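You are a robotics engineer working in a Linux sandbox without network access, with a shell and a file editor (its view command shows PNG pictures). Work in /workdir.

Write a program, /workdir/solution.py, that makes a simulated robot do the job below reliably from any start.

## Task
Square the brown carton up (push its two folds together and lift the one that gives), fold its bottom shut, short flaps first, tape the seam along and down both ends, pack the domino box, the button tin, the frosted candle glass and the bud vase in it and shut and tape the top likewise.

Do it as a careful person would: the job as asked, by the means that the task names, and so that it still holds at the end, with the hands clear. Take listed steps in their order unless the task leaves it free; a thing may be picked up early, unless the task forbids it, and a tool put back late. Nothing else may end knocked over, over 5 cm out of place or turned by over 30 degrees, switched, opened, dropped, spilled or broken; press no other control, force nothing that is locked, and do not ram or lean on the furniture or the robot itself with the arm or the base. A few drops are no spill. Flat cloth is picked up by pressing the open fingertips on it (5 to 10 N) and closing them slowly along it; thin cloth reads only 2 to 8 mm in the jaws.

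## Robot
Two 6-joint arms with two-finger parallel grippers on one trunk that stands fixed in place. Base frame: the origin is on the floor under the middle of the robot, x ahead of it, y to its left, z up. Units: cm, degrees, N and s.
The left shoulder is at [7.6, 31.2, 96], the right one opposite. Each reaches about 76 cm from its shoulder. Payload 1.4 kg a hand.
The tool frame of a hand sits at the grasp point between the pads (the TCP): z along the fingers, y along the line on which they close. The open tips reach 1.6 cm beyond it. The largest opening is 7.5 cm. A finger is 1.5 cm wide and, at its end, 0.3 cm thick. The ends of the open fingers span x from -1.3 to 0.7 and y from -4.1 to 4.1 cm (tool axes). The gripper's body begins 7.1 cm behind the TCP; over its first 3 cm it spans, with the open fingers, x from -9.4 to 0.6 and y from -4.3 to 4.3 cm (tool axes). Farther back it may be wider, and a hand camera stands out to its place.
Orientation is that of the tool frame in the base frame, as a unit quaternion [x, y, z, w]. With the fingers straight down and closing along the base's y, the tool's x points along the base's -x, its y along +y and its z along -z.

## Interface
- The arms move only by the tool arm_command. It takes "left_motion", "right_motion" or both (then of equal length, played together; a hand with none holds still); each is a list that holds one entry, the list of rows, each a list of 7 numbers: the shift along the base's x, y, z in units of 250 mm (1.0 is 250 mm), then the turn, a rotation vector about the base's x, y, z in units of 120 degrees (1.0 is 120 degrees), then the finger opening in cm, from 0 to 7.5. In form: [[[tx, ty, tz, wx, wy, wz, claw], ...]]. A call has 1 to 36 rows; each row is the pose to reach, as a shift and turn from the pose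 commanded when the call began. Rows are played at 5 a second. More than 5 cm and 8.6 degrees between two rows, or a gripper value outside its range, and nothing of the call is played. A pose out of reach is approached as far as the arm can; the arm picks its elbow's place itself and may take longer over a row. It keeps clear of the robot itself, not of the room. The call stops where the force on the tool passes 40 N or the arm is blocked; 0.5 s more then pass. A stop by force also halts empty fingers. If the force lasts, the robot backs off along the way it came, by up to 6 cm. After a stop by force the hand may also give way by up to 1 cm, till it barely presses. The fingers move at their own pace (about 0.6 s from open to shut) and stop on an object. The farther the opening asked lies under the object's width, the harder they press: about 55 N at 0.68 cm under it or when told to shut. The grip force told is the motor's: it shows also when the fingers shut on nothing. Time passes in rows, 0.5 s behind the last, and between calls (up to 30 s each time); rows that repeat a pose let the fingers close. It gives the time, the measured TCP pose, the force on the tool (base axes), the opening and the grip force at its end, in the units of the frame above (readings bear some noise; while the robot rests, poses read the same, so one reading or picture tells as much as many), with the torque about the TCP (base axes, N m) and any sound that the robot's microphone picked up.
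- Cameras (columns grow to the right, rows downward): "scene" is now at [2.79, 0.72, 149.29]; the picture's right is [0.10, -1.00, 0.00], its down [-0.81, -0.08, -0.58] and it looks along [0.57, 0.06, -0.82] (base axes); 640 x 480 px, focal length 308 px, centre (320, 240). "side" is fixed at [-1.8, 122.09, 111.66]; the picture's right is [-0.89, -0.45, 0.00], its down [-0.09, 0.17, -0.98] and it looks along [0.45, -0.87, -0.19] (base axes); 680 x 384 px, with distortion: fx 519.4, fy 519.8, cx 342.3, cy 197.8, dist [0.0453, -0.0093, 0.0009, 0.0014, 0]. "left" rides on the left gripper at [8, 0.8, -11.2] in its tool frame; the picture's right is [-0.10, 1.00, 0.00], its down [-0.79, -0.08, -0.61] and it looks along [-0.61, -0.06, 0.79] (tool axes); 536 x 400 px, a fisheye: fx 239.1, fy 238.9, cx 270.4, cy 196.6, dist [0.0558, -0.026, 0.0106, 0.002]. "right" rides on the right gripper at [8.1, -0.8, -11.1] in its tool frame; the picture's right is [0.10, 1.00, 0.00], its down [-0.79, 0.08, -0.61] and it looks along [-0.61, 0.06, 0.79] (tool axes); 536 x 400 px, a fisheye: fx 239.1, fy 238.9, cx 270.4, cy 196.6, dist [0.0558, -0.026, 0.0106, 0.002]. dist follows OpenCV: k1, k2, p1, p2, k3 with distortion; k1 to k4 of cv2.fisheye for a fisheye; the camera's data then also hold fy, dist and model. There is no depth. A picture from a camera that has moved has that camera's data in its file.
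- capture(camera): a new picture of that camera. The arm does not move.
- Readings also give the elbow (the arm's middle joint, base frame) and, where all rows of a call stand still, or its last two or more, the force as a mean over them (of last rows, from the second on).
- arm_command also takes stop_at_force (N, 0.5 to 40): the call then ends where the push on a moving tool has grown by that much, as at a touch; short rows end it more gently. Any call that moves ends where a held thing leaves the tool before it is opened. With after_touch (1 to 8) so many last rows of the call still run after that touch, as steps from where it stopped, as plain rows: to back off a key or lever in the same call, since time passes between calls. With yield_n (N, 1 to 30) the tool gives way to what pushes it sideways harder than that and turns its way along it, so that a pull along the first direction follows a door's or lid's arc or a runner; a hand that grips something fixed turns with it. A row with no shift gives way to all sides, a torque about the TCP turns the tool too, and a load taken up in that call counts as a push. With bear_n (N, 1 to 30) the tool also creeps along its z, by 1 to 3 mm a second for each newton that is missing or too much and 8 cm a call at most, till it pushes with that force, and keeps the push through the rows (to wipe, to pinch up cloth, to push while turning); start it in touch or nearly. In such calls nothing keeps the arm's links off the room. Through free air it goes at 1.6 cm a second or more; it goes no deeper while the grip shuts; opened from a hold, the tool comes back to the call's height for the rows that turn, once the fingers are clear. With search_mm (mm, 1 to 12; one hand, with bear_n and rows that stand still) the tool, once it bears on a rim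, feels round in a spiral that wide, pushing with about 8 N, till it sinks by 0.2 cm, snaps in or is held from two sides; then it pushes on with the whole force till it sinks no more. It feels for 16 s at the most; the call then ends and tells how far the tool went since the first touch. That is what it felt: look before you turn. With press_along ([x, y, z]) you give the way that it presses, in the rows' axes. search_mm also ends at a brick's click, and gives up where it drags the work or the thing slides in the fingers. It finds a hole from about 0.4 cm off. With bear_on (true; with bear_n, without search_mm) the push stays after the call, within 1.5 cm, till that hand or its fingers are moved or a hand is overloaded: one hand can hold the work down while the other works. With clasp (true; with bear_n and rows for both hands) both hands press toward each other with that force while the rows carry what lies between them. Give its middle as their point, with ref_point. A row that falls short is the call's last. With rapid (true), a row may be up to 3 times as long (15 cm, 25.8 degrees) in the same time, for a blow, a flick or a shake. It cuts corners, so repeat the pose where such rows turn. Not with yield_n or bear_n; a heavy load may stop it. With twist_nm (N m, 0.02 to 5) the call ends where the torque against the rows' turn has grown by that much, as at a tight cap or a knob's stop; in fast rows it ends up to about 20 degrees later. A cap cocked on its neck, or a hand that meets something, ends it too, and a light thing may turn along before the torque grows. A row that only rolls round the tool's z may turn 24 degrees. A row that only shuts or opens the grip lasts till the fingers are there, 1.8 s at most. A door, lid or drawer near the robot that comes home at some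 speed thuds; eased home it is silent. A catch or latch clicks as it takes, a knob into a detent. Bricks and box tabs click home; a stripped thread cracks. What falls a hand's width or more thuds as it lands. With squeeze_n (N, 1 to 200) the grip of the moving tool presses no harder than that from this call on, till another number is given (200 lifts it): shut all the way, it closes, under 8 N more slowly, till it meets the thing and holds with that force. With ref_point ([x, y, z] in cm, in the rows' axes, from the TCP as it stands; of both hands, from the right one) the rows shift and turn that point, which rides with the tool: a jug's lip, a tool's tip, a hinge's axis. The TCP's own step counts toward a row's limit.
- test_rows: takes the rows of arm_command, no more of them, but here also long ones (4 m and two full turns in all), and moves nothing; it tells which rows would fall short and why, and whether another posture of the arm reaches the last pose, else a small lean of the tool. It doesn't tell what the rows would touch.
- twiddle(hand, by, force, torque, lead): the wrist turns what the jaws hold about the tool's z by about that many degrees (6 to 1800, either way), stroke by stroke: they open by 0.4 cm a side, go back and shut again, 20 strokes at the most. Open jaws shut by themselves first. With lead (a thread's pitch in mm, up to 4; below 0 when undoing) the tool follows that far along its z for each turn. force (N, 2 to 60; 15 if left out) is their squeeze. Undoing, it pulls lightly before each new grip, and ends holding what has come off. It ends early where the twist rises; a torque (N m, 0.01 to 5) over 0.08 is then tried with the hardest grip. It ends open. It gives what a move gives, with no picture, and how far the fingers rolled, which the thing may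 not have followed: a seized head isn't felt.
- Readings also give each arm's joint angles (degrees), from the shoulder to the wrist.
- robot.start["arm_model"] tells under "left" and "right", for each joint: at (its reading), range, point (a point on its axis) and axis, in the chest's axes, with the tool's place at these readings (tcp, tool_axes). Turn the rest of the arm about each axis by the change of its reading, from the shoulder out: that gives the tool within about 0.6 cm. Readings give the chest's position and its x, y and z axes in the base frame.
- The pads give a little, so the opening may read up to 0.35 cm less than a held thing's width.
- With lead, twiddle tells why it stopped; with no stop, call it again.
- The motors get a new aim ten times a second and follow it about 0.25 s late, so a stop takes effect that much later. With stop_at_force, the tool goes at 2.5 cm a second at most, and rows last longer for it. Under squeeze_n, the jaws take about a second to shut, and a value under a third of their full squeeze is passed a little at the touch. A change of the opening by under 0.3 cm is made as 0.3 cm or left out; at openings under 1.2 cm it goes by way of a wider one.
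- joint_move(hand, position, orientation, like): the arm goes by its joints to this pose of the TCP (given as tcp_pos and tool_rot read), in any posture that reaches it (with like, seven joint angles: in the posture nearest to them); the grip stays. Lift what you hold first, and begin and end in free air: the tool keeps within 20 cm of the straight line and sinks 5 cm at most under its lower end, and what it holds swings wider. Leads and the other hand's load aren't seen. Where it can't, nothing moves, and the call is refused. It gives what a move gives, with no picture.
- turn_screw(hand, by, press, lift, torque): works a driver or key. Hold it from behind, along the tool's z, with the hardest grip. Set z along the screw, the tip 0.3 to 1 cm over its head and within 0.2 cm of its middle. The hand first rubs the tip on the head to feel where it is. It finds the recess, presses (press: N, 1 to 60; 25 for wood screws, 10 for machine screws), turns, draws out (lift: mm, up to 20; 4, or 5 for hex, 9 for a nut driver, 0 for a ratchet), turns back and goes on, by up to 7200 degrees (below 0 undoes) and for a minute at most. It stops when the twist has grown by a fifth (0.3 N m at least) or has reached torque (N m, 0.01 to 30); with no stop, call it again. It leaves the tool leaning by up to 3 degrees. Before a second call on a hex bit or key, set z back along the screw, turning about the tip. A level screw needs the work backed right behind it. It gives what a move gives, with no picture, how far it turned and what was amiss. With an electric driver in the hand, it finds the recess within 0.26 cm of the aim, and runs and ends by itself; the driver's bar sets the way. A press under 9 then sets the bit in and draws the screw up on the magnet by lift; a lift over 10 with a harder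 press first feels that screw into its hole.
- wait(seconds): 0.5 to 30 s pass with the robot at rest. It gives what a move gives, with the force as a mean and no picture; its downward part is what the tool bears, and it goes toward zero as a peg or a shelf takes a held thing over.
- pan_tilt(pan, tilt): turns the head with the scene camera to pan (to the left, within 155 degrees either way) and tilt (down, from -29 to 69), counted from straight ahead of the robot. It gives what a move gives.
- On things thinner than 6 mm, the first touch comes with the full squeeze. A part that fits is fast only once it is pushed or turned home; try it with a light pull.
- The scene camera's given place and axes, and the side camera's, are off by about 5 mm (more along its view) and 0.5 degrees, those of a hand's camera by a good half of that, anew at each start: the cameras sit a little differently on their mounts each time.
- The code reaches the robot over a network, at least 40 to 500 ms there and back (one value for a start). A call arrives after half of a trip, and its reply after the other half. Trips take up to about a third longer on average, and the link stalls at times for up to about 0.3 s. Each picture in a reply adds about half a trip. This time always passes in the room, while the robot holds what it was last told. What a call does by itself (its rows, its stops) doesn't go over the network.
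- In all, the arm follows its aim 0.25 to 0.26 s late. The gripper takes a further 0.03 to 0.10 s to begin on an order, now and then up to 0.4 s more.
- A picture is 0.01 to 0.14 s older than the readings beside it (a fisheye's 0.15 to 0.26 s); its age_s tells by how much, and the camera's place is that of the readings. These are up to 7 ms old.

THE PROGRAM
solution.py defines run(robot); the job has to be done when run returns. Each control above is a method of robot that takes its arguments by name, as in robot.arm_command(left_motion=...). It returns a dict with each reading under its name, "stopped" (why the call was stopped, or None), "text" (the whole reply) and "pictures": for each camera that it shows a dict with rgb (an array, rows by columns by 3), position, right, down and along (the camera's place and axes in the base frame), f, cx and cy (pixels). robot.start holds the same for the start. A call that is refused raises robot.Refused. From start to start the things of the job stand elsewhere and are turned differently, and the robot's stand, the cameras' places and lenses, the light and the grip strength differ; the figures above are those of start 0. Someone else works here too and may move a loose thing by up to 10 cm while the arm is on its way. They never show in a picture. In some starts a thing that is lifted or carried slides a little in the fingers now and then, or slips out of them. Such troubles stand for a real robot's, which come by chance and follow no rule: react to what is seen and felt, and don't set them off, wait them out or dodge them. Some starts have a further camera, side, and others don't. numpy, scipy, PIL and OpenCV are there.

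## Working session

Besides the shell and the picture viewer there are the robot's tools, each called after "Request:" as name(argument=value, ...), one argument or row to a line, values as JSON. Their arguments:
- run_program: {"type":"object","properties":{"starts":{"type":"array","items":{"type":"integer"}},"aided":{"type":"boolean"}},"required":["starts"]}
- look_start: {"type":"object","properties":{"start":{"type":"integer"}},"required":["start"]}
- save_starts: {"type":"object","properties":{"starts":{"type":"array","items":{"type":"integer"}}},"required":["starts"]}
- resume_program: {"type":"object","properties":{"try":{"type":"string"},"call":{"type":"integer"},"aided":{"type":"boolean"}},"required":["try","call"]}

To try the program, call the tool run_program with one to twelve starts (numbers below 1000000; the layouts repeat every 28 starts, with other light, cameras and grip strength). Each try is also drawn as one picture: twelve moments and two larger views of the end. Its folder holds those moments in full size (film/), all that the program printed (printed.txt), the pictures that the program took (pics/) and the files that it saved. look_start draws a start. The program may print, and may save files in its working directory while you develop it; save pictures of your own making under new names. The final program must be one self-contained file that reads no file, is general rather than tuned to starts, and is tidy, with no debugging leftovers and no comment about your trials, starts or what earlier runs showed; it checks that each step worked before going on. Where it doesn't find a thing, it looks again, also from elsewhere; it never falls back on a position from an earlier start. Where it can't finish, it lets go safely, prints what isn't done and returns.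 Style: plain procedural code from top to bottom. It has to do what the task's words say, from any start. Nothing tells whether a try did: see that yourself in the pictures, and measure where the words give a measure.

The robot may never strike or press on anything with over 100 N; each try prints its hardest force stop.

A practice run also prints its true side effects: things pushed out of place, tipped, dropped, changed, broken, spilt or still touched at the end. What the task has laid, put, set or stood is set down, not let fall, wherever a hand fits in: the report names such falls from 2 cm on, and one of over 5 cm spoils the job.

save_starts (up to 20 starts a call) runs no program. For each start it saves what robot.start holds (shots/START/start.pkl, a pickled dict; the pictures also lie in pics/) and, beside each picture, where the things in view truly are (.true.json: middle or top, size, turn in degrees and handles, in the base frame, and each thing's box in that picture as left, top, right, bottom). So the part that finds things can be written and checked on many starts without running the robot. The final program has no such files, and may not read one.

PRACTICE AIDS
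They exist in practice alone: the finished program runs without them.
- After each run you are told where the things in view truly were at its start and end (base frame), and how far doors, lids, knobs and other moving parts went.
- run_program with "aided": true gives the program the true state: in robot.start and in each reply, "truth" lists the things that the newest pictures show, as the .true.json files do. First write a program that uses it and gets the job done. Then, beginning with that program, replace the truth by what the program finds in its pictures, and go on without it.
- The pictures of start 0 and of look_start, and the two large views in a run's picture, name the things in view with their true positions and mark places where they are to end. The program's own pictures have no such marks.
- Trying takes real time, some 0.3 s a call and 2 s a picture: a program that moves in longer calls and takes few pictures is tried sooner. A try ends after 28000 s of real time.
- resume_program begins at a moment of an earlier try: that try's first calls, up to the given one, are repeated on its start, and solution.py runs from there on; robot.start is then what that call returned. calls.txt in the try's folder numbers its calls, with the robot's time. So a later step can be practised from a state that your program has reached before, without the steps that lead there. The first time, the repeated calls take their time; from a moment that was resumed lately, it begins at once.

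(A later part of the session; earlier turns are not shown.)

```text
truly, at the end (base frame, cm): brown carton middle [41.8, -5.1, 79.2], turned 167.0 degrees; domino box middle [46.3, 6.3, 76.3], turned -7.0 degrees; brown carton inside top [43.6, 2.4, 74.8], turned 167.0 degrees; button tin middle [44.1, -1.0, 76.3], turned -12.0 degrees; frosted candle glass middle [35.5, 1.4, 77.9], turned -43.0 degrees; bud vase middle [36.1, 9.4, 78.3], turned -67.0 degrees; short shaker middle [37.5, 40.0, 76.7], turned -101.0 degrees; tall shaker middle [41.5, 26.0, 78.7], turned -81.0 degrees; red tape gun middle [49.4, -40.7, 76.9], turned 6.0 degrees; brown carton back top flap middle [44.2, 6.2, 84.3], turned to 90.3 degrees (shut 90.0, open 0.0); brown carton right top flap middle [36.3, 4.2, 83.9], turned to 90.0 degrees (shut 90.0, open 0.0); brown carton back wall middle [45.0, 10.0, 79.2], turned to 91.3 degrees (shut 90.0, open 0.0)
truly, parts that move: brown carton left bottom flap turns from 90 (shut) to 0 (open) degrees: 0 at the start, 0 to 168.8 on the way, 89.7 at the end; brown carton front bottom flap turns from 90 (shut) to 0 (open) degrees: 0 at the start, -6.6 to 90.5 on the way, 90 at the end; brown carton left wall turns from 90 (shut) to 0 (open) degrees: 2 at the start, 2 to 127.5 on the way, 88.7 at the end; brown carton left top flap turns from 90 (shut) to 0 (open) degrees: 0 at the start, -11.2 to 138.1 on the way, 90 at the end; brown carton back bottom flap turns from 90 (shut) to 0 (open) degrees: 0 at the start, -8 to 90.4 on the way, 90 at the end; brown carton front top flap turns from 90 (shut) to 0 (open) degrees: 0 at the start, -17.3 to 90.3 on the way, 90.3 at the end; brown carton back wall turns from 90 (shut) to 0 (open) degrees: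 178 at the start, 52.5 to 178 on the way, 91.3 at the end; brown carton right bottom flap turns from 90 (shut) to 0 (open) degrees: -0 at the start, -0 to 163.4 on the way, 89.7 at the end
pack t=765: stopped in row 5 (left hand): the held thing left the tool; the comman
pack t=875: the button tin does not go down to the bottom of the carton

start 71: the program ran to its end; ended at 1167 s after 660 calls; force stops 0; side effects: none; picture: runs/130_start71/film.png
truly, at the start (base frame, cm): brown carton middle [39.5, 5.5, 74.2], turned -90.0 degrees; domino box middle [47.0, 43.0, 75.7], turned 43.0 degrees; brown carton inside top [35.0, 5.5, 81.8], turned -90.0 degrees; button tin middle [58.7, 15.3, 75.7], turned 113.0 degrees; frosted candle glass middle [57.9, -3.8, 77.2], turned -149.0 degrees; bud vase middle [46.5, -23.7, 77.6], turned -178.0 degrees; brown carton back bottom flap middle [30.6, -9.5, 75.1], turned to 0.0 degrees (shut 90.0, open 0.0); brown carton back wall middle [39.5, -9.5, 75.1], turned to 178.0 degrees (shut 90.0, open 0.0); tall shaker middle [36.5, 26.0, 78.7], turned -81.0 degrees; brown carton left bottom flap middle [31.0, 9.0, 74.8], turned to 0.0 degrees (shut 90.0, open 0.0); brown carton front bottom flap middle [30.6, 5.5, 74.2], turned to 0.0 degrees (shut 90.0, open 0.0); brown carton left wall middle [39.5, 9.0, 74.8], turned to 2.0 degrees (shut 90.0, open 0.0); brown carton back top flap middle [48.4, -9.5, 75.1], turned to 0.0 degrees (shut 90.0, open 0.0); brown carton left top flap middle [48.0, 9.0, 74.8], turned to 0.0 degrees (shut 90.0, open 0.0); brown carton front top flap middle [48.4, 5.5, 74.2], turned to 0.0 degrees (shut 90.0, open 0.0); short shaker middle [32.5, 40.0, 76.7], turned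 -101.0 degrees
truly, at the end (base frame, cm): brown carton middle [41.5, -5.8, 79.2], turned 168.0 degrees; domino box middle [46.0, 5.4, 76.3], turned -10.0 degrees; brown carton inside top [43.1, 1.7, 74.8], turned 168.0 degrees; button tin middle [43.9, -1.5, 76.3], turned 170.0 degrees; frosted candle glass middle [34.9, 0.3, 77.9], turned -89.0 degrees; bud vase middle [35.6, 8.0, 78.3], turned -174.0 degrees; short shaker middle [32.5, 40.0, 76.7], turned -101.0 degrees; tall shaker middle [36.5, 26.0, 78.7], turned -81.0 degrees; red tape gun middle [45.2, -40.9, 76.9], turned 7.0 degrees; brown carton back top flap middle [43.5, 5.6, 84.3], turned to 90.3 degrees (shut 90.0, open 0.0); brown carton back wall middle [44.3, 9.3, 79.2], turned to 91.4 degrees (shut 90.0, open 0.0); brown carton right top flap middle [35.7, 3.4, 83.9], turned to 90.0 degrees (shut 90.0, open 0.0)
truly, parts that move: brown carton back bottom flap turns from 90 (shut) to 0 (open) degrees: 0 at the start, -7.8 to 90.3 on the way, 90 at the end; brown carton back wall turns from 90 (shut) to 0 (open) degrees: 178 at the start, 53.4 to 178 on the way, 91.4 at the end; brown carton left bottom flap turns from 90 (shut) to 0 (open) degrees: 0 at the start, 0 to 170.1 on the way, 89.7 at the end; brown carton front bottom flap turns from 90 (shut) to 0 (open) degrees: 0 at the start, -6.1 to 90.3 on the way, 90 at the end; brown carton left wall turns from 90 (shut) to 0 (open) degrees: 2 at the start, 2 to 126.6 on the way, 88.6 at the end; brown carton back top flap turns from 90 (shut) to 0 (open) degrees: 0 at the start, -0.7 to 90.3 on the way, 90.3 at the end; brown carton left top flap turns from 90 (shut) to 0 (open) degrees: 0 at the start, -5.5 to 138.6 on the way, 90 at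 the end; brown carton front top flap turns from 90 (shut) to 0 (open) degrees: 0 at the start, -14.8 to 90.3 on the way, 90.3 at the end

start 72: the program ran to its end; ended at 1454 s after 701 calls; force stops 0; side effects: none; picture: runs/130_start72/film.png
truly, at the start (base frame, cm): domino box middle [47.6, 49.4, 75.7], turned 21.0 degrees; brown carton inside top [35.0, 5.5, 81.8], turned -90.0 degrees; button tin middle [60.1, -0.5, 75.7], turned -79.0 degrees; frosted candle glass middle [48.5, -28.7, 77.2], turned 81.0 degrees; bud vase middle [58.4, -19.9, 77.6], turned 131.0 degrees; brown carton back bottom flap middle [30.6, -9.5, 75.1], turned to 0.0 degrees (shut 90.0, open 0.0); brown carton back wall middle [39.5, -9.5, 75.1], turned to 178.0 degrees (shut 90.0, open 0.0); brown carton left bottom flap middle [31.0, 9.0, 74.8], turned to 0.0 degrees (shut 90.0, open 0.0); tall shaker middle [36.5, 26.0, 78.7], turned -81.0 degrees; brown carton front bottom flap middle [30.6, 5.5, 74.2], turned to 0.0 degrees (shut 90.0, open 0.0); brown carton left wall middle [39.5, 9.0, 74.8], turned to 2.0 degrees (shut 90.0, open 0.0); brown carton back top flap middle [48.4, -9.5, 75.1], turned to 0.0 degrees (shut 90.0, open 0.0); brown carton left top flap middle [48.0, 9.0, 74.8], turned to 0.0 degrees (shut 90.0, open 0.0); brown carton front top flap middle [48.4, 5.5, 74.2], turned to 0.0 degrees (shut 90.0, open 0.0); short shaker middle [32.5, 40.0, 76.7], turned -101.0 degrees; red tape gun middle [44.9, -40.8, 76.9], turned 6.0 degrees
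truly, at the end (base frame, cm): brown carton middle [41.7, -5.2, 79.2], turned 168.0 degrees; domino box middle [45.9, 5.9, 76.3], turned -13.0 degrees; brown carton inside top [43.4, 2.3, 74.8], turned 168.0 degrees; button tin middle [44.1, -0.8, 76.3], turned -5.0 degrees; frosted candle glass middle [35.2, 1.1, 77.9], turned -140.0 degrees; bud vase middle [36.1, 8.9, 78.3], turned -120.0 degrees; short shaker middle [32.5, 40.0, 76.7], turned -101.0 degrees; tall shaker middle [36.5, 26.0, 78.7], turned -81.0 degrees; red tape gun middle [45.2, -41.0, 76.9], turned 6.0 degrees; brown carton back top flap middle [43.9, 6.1, 84.3], turned to 90.3 degrees (shut 90.0, open 0.0); brown carton back wall middle [44.7, 9.9, 79.2], turned to 91.4 degrees (shut 90.0, open 0.0); brown carton right top flap middle [36.0, 4.0, 83.9], turned to 90.0 degrees (shut 90.0, open 0.0)
truly, parts that move: brown carton back bottom flap turns from 90 (shut) to 0 (open) degrees: 0 at the start, -7.7 to 90.4 on the way, 90 at the end; brown carton back wall turns from 90 (shut) to 0 (open) degrees: 178 at the start, 50.2 to 178 on the way, 91.4 at the end; brown carton left bottom flap turns from 90 (shut) to 0 (open) degrees: 0 at the start, 0 to 169.4 on the way, 89.7 at the end; brown carton front bottom flap turns from 90 (shut) to 0 (open) degrees: 0 at the start, -6.2 to 90.4 on the way, 90 at the end; brown carton left wall turns from 90 (shut) to 0 (open) degrees: 2 at the start, 2 to 129.8 on the way, 88.6 at the end; brown carton back top flap turns from 90 (shut) to 0 (open) degrees: 0 at the start, -1.3 to 90.3 on the way, 90.3 at the end; brown carton left top flap turns from 90 (shut) to 0 (open) degrees: 0 at the start, -5.7 to 137.7 on the way, 90 at the end; brown carton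 front top flap turns from 90 (shut) to 0 (open) degrees: 0 at the start, -9.5 to 90.3 on the way, 90.3 at the end
seal t=651: the roller has left the seam

start 73: the program ran to its end; ended at 1139 s after 643 calls; force stops 0; side effects: none; picture: runs/130_start73/film.png
truly, at the start (base frame, cm): brown carton middle [34.5, 5.5, 74.2], turned -90.0 degrees; domino box middle [41.5, 46.7, 75.7], turned 94.0 degrees; brown carton inside top [30.0, 5.5, 81.8], turned -90.0 degrees; button tin middle [52.8, 45.1, 75.7], turned -53.0 degrees; frosted candle glass middle [57.6, -26.7, 77.2], turned -100.0 degrees; bud vase middle [50.8, -2.7, 77.6], turned 90.0 degrees; tall shaker middle [31.5, 26.0, 78.7], turned -81.0 degrees; brown carton back bottom flap middle [25.6, -9.5, 75.1], turned to 0.0 degrees (shut 90.0, open 0.0); brown carton back wall middle [34.5, -9.5, 75.1], turned to 178.0 degrees (shut 90.0, open 0.0); brown carton front bottom flap middle [25.6, 5.5, 74.2], turned to 0.0 degrees (shut 90.0, open 0.0); brown carton left bottom flap middle [26.0, 9.0, 74.8], turned to 0.0 degrees (shut 90.0, open 0.0); brown carton left wall middle [34.5, 9.0, 74.8], turned to 2.0 degrees (shut 90.0, open 0.0); short shaker middle [27.5, 40.0, 76.7], turned -101.0 degrees; brown carton back top flap middle [43.4, -9.5, 75.1], turned to 0.0 degrees (shut 90.0, open 0.0); brown carton left top flap middle [43.0, 9.0, 74.8], turned to 0.0 degrees (shut 90.0, open 0.0); brown carton front top flap middle [43.4, 5.5, 74.2], turned to 0.0 degrees (shut 90.0, open 0.0)
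truly, at the end (base frame, cm): brown carton middle [41.4, -5.3, 79.2], turned 168.0 degrees; domino box middle [46.3, 5.6, 76.4], turned -13.0 degrees; brown carton inside top [43.0, 2.2, 74.8], turned 168.0 degrees; button tin middle [43.8, -1.1, 76.3], turned -11.0 degrees; frosted candle glass middle [34.6, 0.5, 77.9], turned -26.0 degrees; bud vase middle [35.9, 8.4, 78.3], turned 125.0 degrees; short shaker middle [27.5, 40.0, 76.7], turned -101.0 degrees; tall shaker middle [31.5, 26.0, 78.7], turned -81.0 degrees; red tape gun middle [40.0, -40.3, 76.9], turned 6.0 degrees; brown carton back top flap middle [43.5, 6.1, 84.3], turned to 90.3 degrees (shut 90.0, open 0.0); brown carton right top flap middle [35.7, 3.9, 83.9], turned to 90.0 degrees (shut 90.0, open 0.0); brown carton back wall middle [44.3, 9.8, 79.2], turned to 91.3 degrees (shut 90.0, open 0.0)
truly, parts that move: brown carton back bottom flap turns from 90 (shut) to 0 (open) degrees: 0 at the start, -5.5 to 90.4 on the way, 90 at the end; brown carton back wall turns from 90 (shut) to 0 (open) degrees: 178 at the start, 53.4 to 178 on the way, 91.3 at the end; brown carton front bottom flap turns from 90 (shut) to 0 (open) degrees: 0 at the start, -6.5 to 90.3 on the way, 90 at the end; brown carton left bottom flap turns from 90 (shut) to 0 (open) degrees: 0 at the start, 0 to 168.2 on the way, 89.7 at the end; brown carton left wall turns from 90 (shut) to 0 (open) degrees: 2 at the start, 2 to 126.6 on the way, 88.7 at the end; brown carton back top flap turns from 90 (shut) to 0 (open) degrees: 0 at the start, -0.5 to 90.3 on the way, 90.3 at the end; brown carton left top flap turns from 90 (shut) to 0 (open) degrees: 0 at the start, -5.4 to 137.7 on the way, 90 at the end; brown carton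 front top flap turns from 90 (shut) to 0 (open) degrees: 0 at the start, -20.6 to 90.3 on the way, 90.3 at the end
make_room t=167: the frosted candle glass is not where it was

start 74: the program ran to its end; ended at 1192 s after 647 calls; force stops 0; side effects: none; picture: runs/130_start74/film.png
truly, at the start (base frame, cm): brown carton middle [44.5, 5.5, 74.2], turned -90.0 degrees; domino box middle [64.1, 21.8, 75.7], turned 92.0 degrees; brown carton inside top [40.0, 5.5, 81.8], turned -90.0 degrees; button tin middle [56.9, 26.6, 75.7], turned 89.0 degrees; frosted candle glass middle [38.8, -24.4, 77.2], turned -18.0 degrees; bud vase middle [61.8, -2.9, 77.6], turned -26.0 degrees; tall shaker middle [41.5, 26.0, 78.7], turned -81.0 degrees; brown carton left bottom flap middle [36.0, 9.0, 74.8], turned to 0.0 degrees (shut 90.0, open 0.0); brown carton back bottom flap middle [35.6, -9.5, 75.1], turned to 0.0 degrees (shut 90.0, open 0.0); brown carton left wall middle [44.5, 9.0, 74.8], turned to 2.0 degrees (shut 90.0, open 0.0); brown carton front bottom flap middle [35.6, 5.5, 74.2], turned to 0.0 degrees (shut 90.0, open 0.0); short shaker middle [37.5, 40.0, 76.7], turned -101.0 degrees; brown carton back wall middle [44.5, -9.5, 75.1], turned to 178.0 degrees (shut 90.0, open 0.0); brown carton left top flap middle [53.0, 9.0, 74.8], turned to 0.0 degrees (shut 90.0, open 0.0); brown carton front top flap middle [53.4, 5.5, 74.2], turned to 0.0 degrees (shut 90.0, open 0.0); brown carton back top flap middle [53.4, -9.5, 75.1], turned to 0.0 degrees (shut 90.0, open 0.0)
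truly, at the end (base frame, cm): brown carton middle [41.6, -5.0, 79.2], turned 167.0 degrees; domino box middle [45.9, 6.2, 76.3], turned 168.0 degrees; brown carton inside top [43.3, 2.5, 74.8], turned 167.0 degrees; button tin middle [43.7, -0.8, 76.3], turned 168.0 degrees; frosted candle glass middle [35.0, 1.5, 77.9], turned 64.0 degrees; bud vase middle [35.8, 9.2, 78.3], turned 90.0 degrees; short shaker middle [37.5, 40.0, 76.7], turned -101.0 degrees; tall shaker middle [41.5, 26.0, 78.7], turned -81.0 degrees; red tape gun middle [48.8, -40.2, 76.9], turned 6.0 degrees; brown carton right top flap middle [36.0, 4.3, 83.9], turned to 90.0 degrees (shut 90.0, open 0.0); brown carton back top flap middle [43.9, 6.4, 84.3], turned to 90.3 degrees (shut 90.0, open 0.0); brown carton back wall middle [44.7, 10.1, 79.2], turned to 91.2 degrees (shut 90.0, open 0.0)
truly, parts that move: brown carton left bottom flap turns from 90 (shut) to 0 (open) degrees: 0 at the start, 0 to 169.2 on the way, 89.7 at the end; brown carton back bottom flap turns from 90 (shut) to 0 (open) degrees: 0 at the start, -6.3 to 90.4 on the way, 90 at the end; brown carton left wall turns from 90 (shut) to 0 (open) degrees: 2 at the start, 2 to 124.6 on the way, 88.8 at the end; brown carton front bottom flap turns from 90 (shut) to 0 (open) degrees: 0 at the start, -5.7 to 90.5 on the way, 90 at the end; brown carton back wall turns from 90 (shut) to 0 (open) degrees: 178 at the start, 55.4 to 178 on the way, 91.2 at the end; brown carton left top flap turns from 90 (shut) to 0 (open) degrees: 0 at the start, -5.7 to 138 on the way, 90 at the end; brown carton front top flap turns from 90 (shut) to 0 (open) degrees: 0 at the start, -19.2 to 90.3 on the way, 90.3 at the end; brown carton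 back top flap turns from 90 (shut) to 0 (open) degrees: 0 at the start, -1.2 to 90.3 on the way, 90.3 at the end

start 75: the program ran to its end; ended at 1235 s after 628 calls; force stops 0; side effects: none; picture: runs/130_start75/film.png
truly, at the start (base frame, cm): brown carton middle [49.5, -4.5, 74.2], turned -90.0 degrees; domino box middle [53.4, 31.6, 75.7], turned -55.0 degrees; brown carton inside top [45.0, -4.5, 81.8], turned -90.0 degrees; button tin middle [66.3, 23.3, 75.7], turned 60.0 degrees; frosted candle glass middle [68.0, -36.0, 77.2], turned 98.0 degrees; bud vase middle [66.4, -12.7, 77.6], turned -132.0 degrees; short shaker middle [42.5, 30.0, 76.7], turned -101.0 degrees; brown carton right bottom flap middle [41.0, -23.0, 74.4], turned to -0.0 degrees (shut 90.0, open 0.0); brown carton back bottom flap middle [40.6, -19.5, 75.1], turned to 0.0 degrees (shut 90.0, open 0.0); red tape gun middle [54.9, -50.8, 76.9], turned 6.0 degrees; brown carton back wall middle [49.5, -19.5, 75.1], turned to 178.0 degrees (shut 90.0, open 0.0); tall shaker middle [46.5, 16.0, 78.7], turned -81.0 degrees
truly, at the end (base frame, cm): brown carton middle [46.4, -10.3, 79.2], turned 168.0 degrees; domino box middle [50.7, 1.1, 76.3], turned -10.0 degrees; brown carton inside top [48.1, -2.8, 74.8], turned 168.0 degrees; button tin middle [48.5, -5.7, 76.3], turned -11.0 degrees; frosted candle glass middle [40.0, -4.0, 77.9], turned -93.0 degrees; bud vase middle [40.5, 4.0, 78.3], turned -23.0 degrees; short shaker middle [42.5, 30.0, 76.7], turned -101.0 degrees; red tape gun middle [54.8, -50.4, 76.9], turned 6.0 degrees; tall shaker middle [46.3, 16.5, 78.7], turned -82.0 degrees; brown carton front top flap middle [47.2, -6.5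, 84.3], turned to 90.3 degrees (shut 90.0, open 0.0)
truly, parts that move: brown carton right bottom flap turns from 90 (shut) to 0 (open) degrees: -0 at the start, -0 to 160.6 on the way, 89.7 at the end; brown carton back bottom flap turns from 90 (shut) to 0 (open) degrees: 0 at the start, -5.6 to 90.4 on the way, 90 at the end; brown carton back wall turns from 90 (shut) to 0 (open) degrees: 178 at the start, 51.6 to 178 on the way, 91.4 at the end; brown carton left bottom flap turns from 90 (shut) to 0 (open) degrees: 0 at the start, 0 to 169.5 on the way, 89.7 at the end; brown carton left wall turns from 90 (shut) to 0 (open) degrees: 2 at the start, 2 to 128.4 on the way, 88.6 at the end; brown carton front bottom flap turns from 90 (shut) to 0 (open) degrees: 0 at the start, -8.2 to 90.3 on the way, 90 at the end; brown carton left top flap turns from 90 (shut) to 0 (open) degrees: 0 at the start, -5.6 to 138 on the way, 90 at the end; brown carton front top flap turns from 90 (shut) to 0 (open) degrees: 0 at the start, -18.7 to 90.3 on the way, 90.3 at the end
pack t=753: the button tin is not where it was
shut_short_flaps t=964: stopped in row 3 (right hand): the arm was blocked; the commanded pose

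start 76: the program ran to its end; ended at 238 s after 138 calls; force stops 0; side effects: none; picture: runs/130_start76/film.png
truly, at the start (base frame, cm): brown carton middle [48.6, -13.8, 74.2], turned -81.0 degrees; domino box middle [56.6, 27.9, 75.7], turned -8.0 degrees; brown carton inside top [44.2, -14.5, 81.8], turned -81.0 degrees; button tin middle [58.5, 14.8, 75.7], turned -2.0 degrees; frosted candle glass middle [64.7, 5.1, 77.2], turned -133.0 degrees; bud vase middle [69.9, -25.3, 77.6], turned -152.0 degrees; brown carton left bottom flap middle [39.6, -11.7, 74.8], turned to 0.0 degrees (shut 90.0, open 0.0); short shaker middle [42.5, 30.0, 76.7], turned -101.0 degrees; brown carton front bottom flap middle [39.8, -15.2, 74.2], turned to 0.0 degrees (shut 90.0, open 0.0); brown carton back bottom flap middle [42.2, -30.0, 75.1], turned to 0.0 degrees (shut 90.0, open 0.0); brown carton left wall middle [48.0, -10.3, 74.8], turned to 2.0 degrees (shut 90.0, open 0.0); brown carton back wall middle [51.0, -28.6, 75.1], turned to 178.0 degrees (shut 90.0, open 0.0); brown carton left top flap middle [56.4, -9.0, 74.8], turned to 0.0 degrees (shut 90.0, open 0.0); tall shaker middle [46.5, 16.0, 78.7], turned -81.0 degrees; brown carton front top flap middle [57.3, -12.4, 74.2], turned to 0.0 degrees (shut 90.0, open 0.0); brown carton back top flap middle [59.7, -27.2, 75.1], turned to 0.0 degrees (shut 90.0, open 0.0)
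truly, at the end (base frame, cm): brown carton middle [48.6, -13.8, 74.2], turned -81.0 degrees; domino box middle [56.6, 27.9, 75.7], turned -8.0 degrees; brown carton inside top [44.2, -14.5, 81.8], turned -81.0 degrees; button tin middle [58.5, 14.8, 75.7], turned -2.0 degrees; frosted candle glass middle [64.7, 5.1, 77.2], turned -133.0 degrees; bud vase middle [69.9, -25.3, 77.6], turned -152.0 degrees; short shaker middle [42.5, 30.0, 76.7], turned -101.0 degrees; brown carton back bottom flap middle [42.2, -30.0, 75.1], turned to 0.0 degrees (shut 90.0, open 0.0); red tape gun middle [53.5, -51.7, 76.9], turned 6.0 degrees; brown carton back wall middle [51.0, -28.6, 75.1], turned to 178.0 degrees (shut 90.0, open 0.0); tall shaker middle [46.5, 16.0, 78.7], turned -81.0 degrees; brown carton front bottom flap middle [39.8, -15.2, 74.2], turned to 0.0 degrees (shut 90.0, open 0.0)
truly, parts that move: brown carton left bottom flap turns from 90 (shut) to 0 (open) degrees: 0 at the start, 0 to 0 on the way, 0 at the end; brown carton front bottom flap turns from 90 (shut) to 0 (open) degrees: 0 at the start, 0 to 0 on the way, 0 at the end; brown carton back bottom flap turns from 90 (shut) to 0 (open) degrees: 0 at the start, 0 to 0 on the way, 0 at the end; brown carton left wall turns from 90 (shut) to 0 (open) degrees: 2 at the start, 2 to 2 on the way, 2 at the end; brown carton back wall turns from 90 (shut) to 0 (open) degrees: 178 at the start, 178 to 178 on the way, 178 at the end; brown carton left top flap turns from 90 (shut) to 0 (open) degrees: 0 at the start, 0 to 0 on the way, 0 at the end; brown carton front top flap turns from 90 (shut) to 0 (open) degrees: 0 at the start, 0 to 0 on the way, 0 at the end; brown carton back top flap turns from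 90 (shut) to 0 (open) degrees: 0 at the start, 0 to 0 on the way, 0 at the end
move_gun t=121: stopped in row 4 (right hand): the arm was blocked; the commanded pose
move_gun t=145: the tape gun is not where it was
move_gun t=167: stopped in row 4 (right hand): the arm was blocked; the commanded pose
move_gun t=192: the tape gun is not where it was
move_gun t=214: stopped in row 4 (right hand): the arm was blocked; the commanded pose
GAVE UP move_gun

start 77: the program ran to its end; ended at 1297 s after 672 calls; force stops 0; side effects: none; picture: runs/130_start77/film.png
truly, at the start (base frame, cm): brown carton middle [34.5, 5.5, 74.2], turned -84.0 degrees; domino box middle [38.8, 24.7, 75.7], turned 98.0 degrees; brown carton inside top [30.1, 5.0, 81.8], turned -84.0 degrees; button tin middle [56.6, -3.7, 75.7], turned 161.0 degrees; frosted candle glass middle [59.2, -23.2, 77.2], turned 133.0 degrees; bud vase middle [29.1, -25.7, 77.6], turned -125.0 degrees; brown carton back bottom flap middle [27.3, -10.4, 75.1], turned to 0.0 degrees (shut 90.0, open 0.0); brown carton back wall middle [36.1, -9.5, 75.1], turned to 178.0 degrees (shut 90.0, open 0.0); brown carton back top flap middle [44.9, -8.5, 75.1], turned to 0.0 degrees (shut 90.0, open 0.0); brown carton left bottom flap middle [25.7, 8.0, 74.8], turned to 0.0 degrees (shut 90.0, open 0.0); brown carton left wall middle [34.1, 8.9, 74.8], turned to 2.0 degrees (shut 90.0, open 0.0); brown carton front bottom flap middle [25.7, 4.5, 74.2], turned to 0.0 degrees (shut 90.0, open 0.0); tall shaker middle [31.5, 26.0, 78.7], turned -81.0 degrees; brown carton front top flap middle [43.3, 6.4, 74.2], turned to 0.0 degrees (shut 90.0, open 0.0); brown carton left top flap middle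 [42.6, 9.9, 74.8], turned to 0.0 degrees (shut 90.0, open 0.0); red tape gun middle [39.9, -40.8, 76.9], turned 6.0 degrees
truly, at the end (base frame, cm): brown carton middle [41.2, -6.0, 79.2], turned 166.0 degrees; domino box middle [45.9, 4.7, 76.3], turned 164.0 degrees; brown carton inside top [43.0, 1.4, 74.8], turned 166.0 degrees; button tin middle [43.8, -2.1, 76.3], turned 167.0 degrees; frosted candle glass middle [34.7, 0.2, 77.9], turned -134.0 degrees; bud vase middle [35.5, 7.7, 78.3], turned -91.0 degrees; short shaker middle [27.5, 40.0, 76.7], turned -101.0 degrees; tall shaker middle [31.5, 26.0, 78.7], turned -81.0 degrees; red tape gun middle [40.0, -40.8, 76.9], turned 6.0 degrees; brown carton back top flap middle [43.6, 5.3, 84.3], turned to 90.3 degrees (shut 90.0, open 0.0); brown carton right top flap middle [35.7, 3.3, 83.9], turned to 90.0 degrees (shut 90.0, open 0.0); brown carton back wall middle [44.5, 9.0, 79.2], turned to 91.4 degrees (shut 90.0, open 0.0)
truly, parts that move: brown carton back bottom flap turns from 90 (shut) to 0 (open) degrees: 0 at the start, -6.8 to 90.4 on the way, 90 at the end; brown carton back wall turns from 90 (shut) to 0 (open) degrees: 178 at the start, 52.7 to 178 on the way, 91.4 at the end; brown carton back top flap turns from 90 (shut) to 0 (open) degrees: 0 at the start, -1.6 to 90.3 on the way, 90.3 at the end; brown carton left bottom flap turns from 90 (shut) to 0 (open) degrees: 0 at the start, 0 to 170.1 on the way, 89.7 at the end; brown carton left wall turns from 90 (shut) to 0 (open) degrees: 2 at the start, 2 to 127.3 on the way, 88.6 at the end; brown carton front bottom flap turns from 90 (shut) to 0 (open) degrees: 0 at the start, -5.3 to 90.4 on the way, 90 at the end; brown carton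 front top flap turns from 90 (shut) to 0 (open) degrees: 0 at the start, -10.1 to 90.3 on the way, 90.3 at the end; brown carton left top flap turns from 90 (shut) to 0 (open) degrees: 0 at the start, -5.7 to 137.9 on the way, 90 at the end

start 78: the program ran to its end; ended at 1388 s after 742 calls; force stops 0; side effects: none; picture: runs/130_start78/film.png
truly, at the start (base frame, cm): brown carton middle [37.5, -3.4, 74.2], turned -114.0 degrees; domino box middle [54.4, 31.1, 75.7], turned -58.0 degrees; brown carton inside top [33.4, -1.6, 81.8], turned -114.0 degrees; button tin middle [54.2, 14.6, 75.7], turned -144.0 degrees; frosted candle glass middle [55.0, -20.2, 77.2], turned -23.0 degrees; bud vase middle [46.9, -23.5, 77.6], turned 163.0 degrees; brown carton left bottom flap middle [31.1, 3.3, 74.8], turned to 0.0 degrees (shut 90.0, open 0.0); tall shaker middle [31.5, 26.0, 78.7], turned -81.0 degrees; brown carton front bottom flap middle [29.3, 0.2, 74.2], turned to 0.0 degrees (shut 90.0, open 0.0); brown carton left wall middle [38.9, -0.2, 74.8], turned to 2.0 degrees (shut 90.0, open 0.0); red tape gun middle [39.9, -40.8, 76.9], turned 6.0 degrees; brown carton left top flap middle [46.7, -3.6, 74.8], turned to 0.0 degrees (shut 90.0, open 0.0); brown carton front top flap middle [45.6, -7.0, 74.2], turned to 0.0 degrees (shut 90.0, open 0.0); brown carton back bottom flap middle [23.3, -13.5, 75.1], turned to 0.0 degrees (shut 90.0, open 0.0); brown carton right top flap middle [37.8, -23.7, 74.4], turned to -0.0 degrees (shut 90.0, open 0.0); brown carton right wall middle [30.0, -20.3, 74.4], turned to 2.0 degrees (shut 90.0, open 0.0)
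truly, at the end (base frame, cm): brown carton middle [40.9, -5.8, 79.2], turned 166.0 degrees; domino box middle [45.4, 5.2, 76.3], turned -15.0 degrees; brown carton inside top [42.7, 1.6, 74.8], turned 166.0 degrees; button tin middle [42.9, -1.3, 76.3], turned 172.0 degrees; frosted candle glass middle [34.7, 0.5, 77.9], turned -16.0 degrees; bud vase middle [35.3, 8.6, 78.3], turned -123.0 degrees; short shaker middle [27.5, 40.0, 76.7], turned -101.0 degrees; tall shaker middle [31.5, 26.0, 78.7], turned -81.0 degrees; red tape gun middle [40.3, -40.8, 76.9], turned 4.0 degrees; brown carton back top flap middle [43.3, 5.5, 84.3], turned to 90.3 degrees (shut 90.0, open 0.0); brown carton back wall middle [44.2, 9.2, 79.2], turned to 91.4 degrees (shut 90.0, open 0.0); brown carton right top flap middle [35.4, 3.5, 83.9], turned to 90.0 degrees (shut 90.0, open 0.0)
truly, parts that move: brown carton left bottom flap turns from 90 (shut) to 0 (open) degrees: 0 at the start, 0 to 170.4 on the way, 89.7 at the end; brown carton front bottom flap turns from 90 (shut) to 0 (open) degrees: 0 at the start, -8 to 90.3 on the way, 90 at the end; brown carton left wall turns from 90 (shut) to 0 (open) degrees: 2 at the start, 2 to 129.2 on the way, 88.6 at the end; brown carton left top flap turns from 90 (shut) to 0 (open) degrees: 0 at the start, -5.6 to 138.6 on the way, 90 at the end; brown carton front top flap turns from 90 (shut) to 0 (open) degrees: 0 at the start, -9.7 to 90.3 on the way, 90.3 at the end; brown carton back bottom flap turns from 90 (shut) to 0 (open) degrees: 0 at the start, -6.4 to 90.4 on the way, 90 at the end; brown carton right top flap turns from 90 (shut) to 0 (open) degrees: -0 at the start, -1.4 to 112.2 on the way, 90 at the end; brown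 carton right wall turns from 90 (shut) to 0 (open) degrees: 2 at the start, 2 to 89.5 on the way, 88.6 at the end
```

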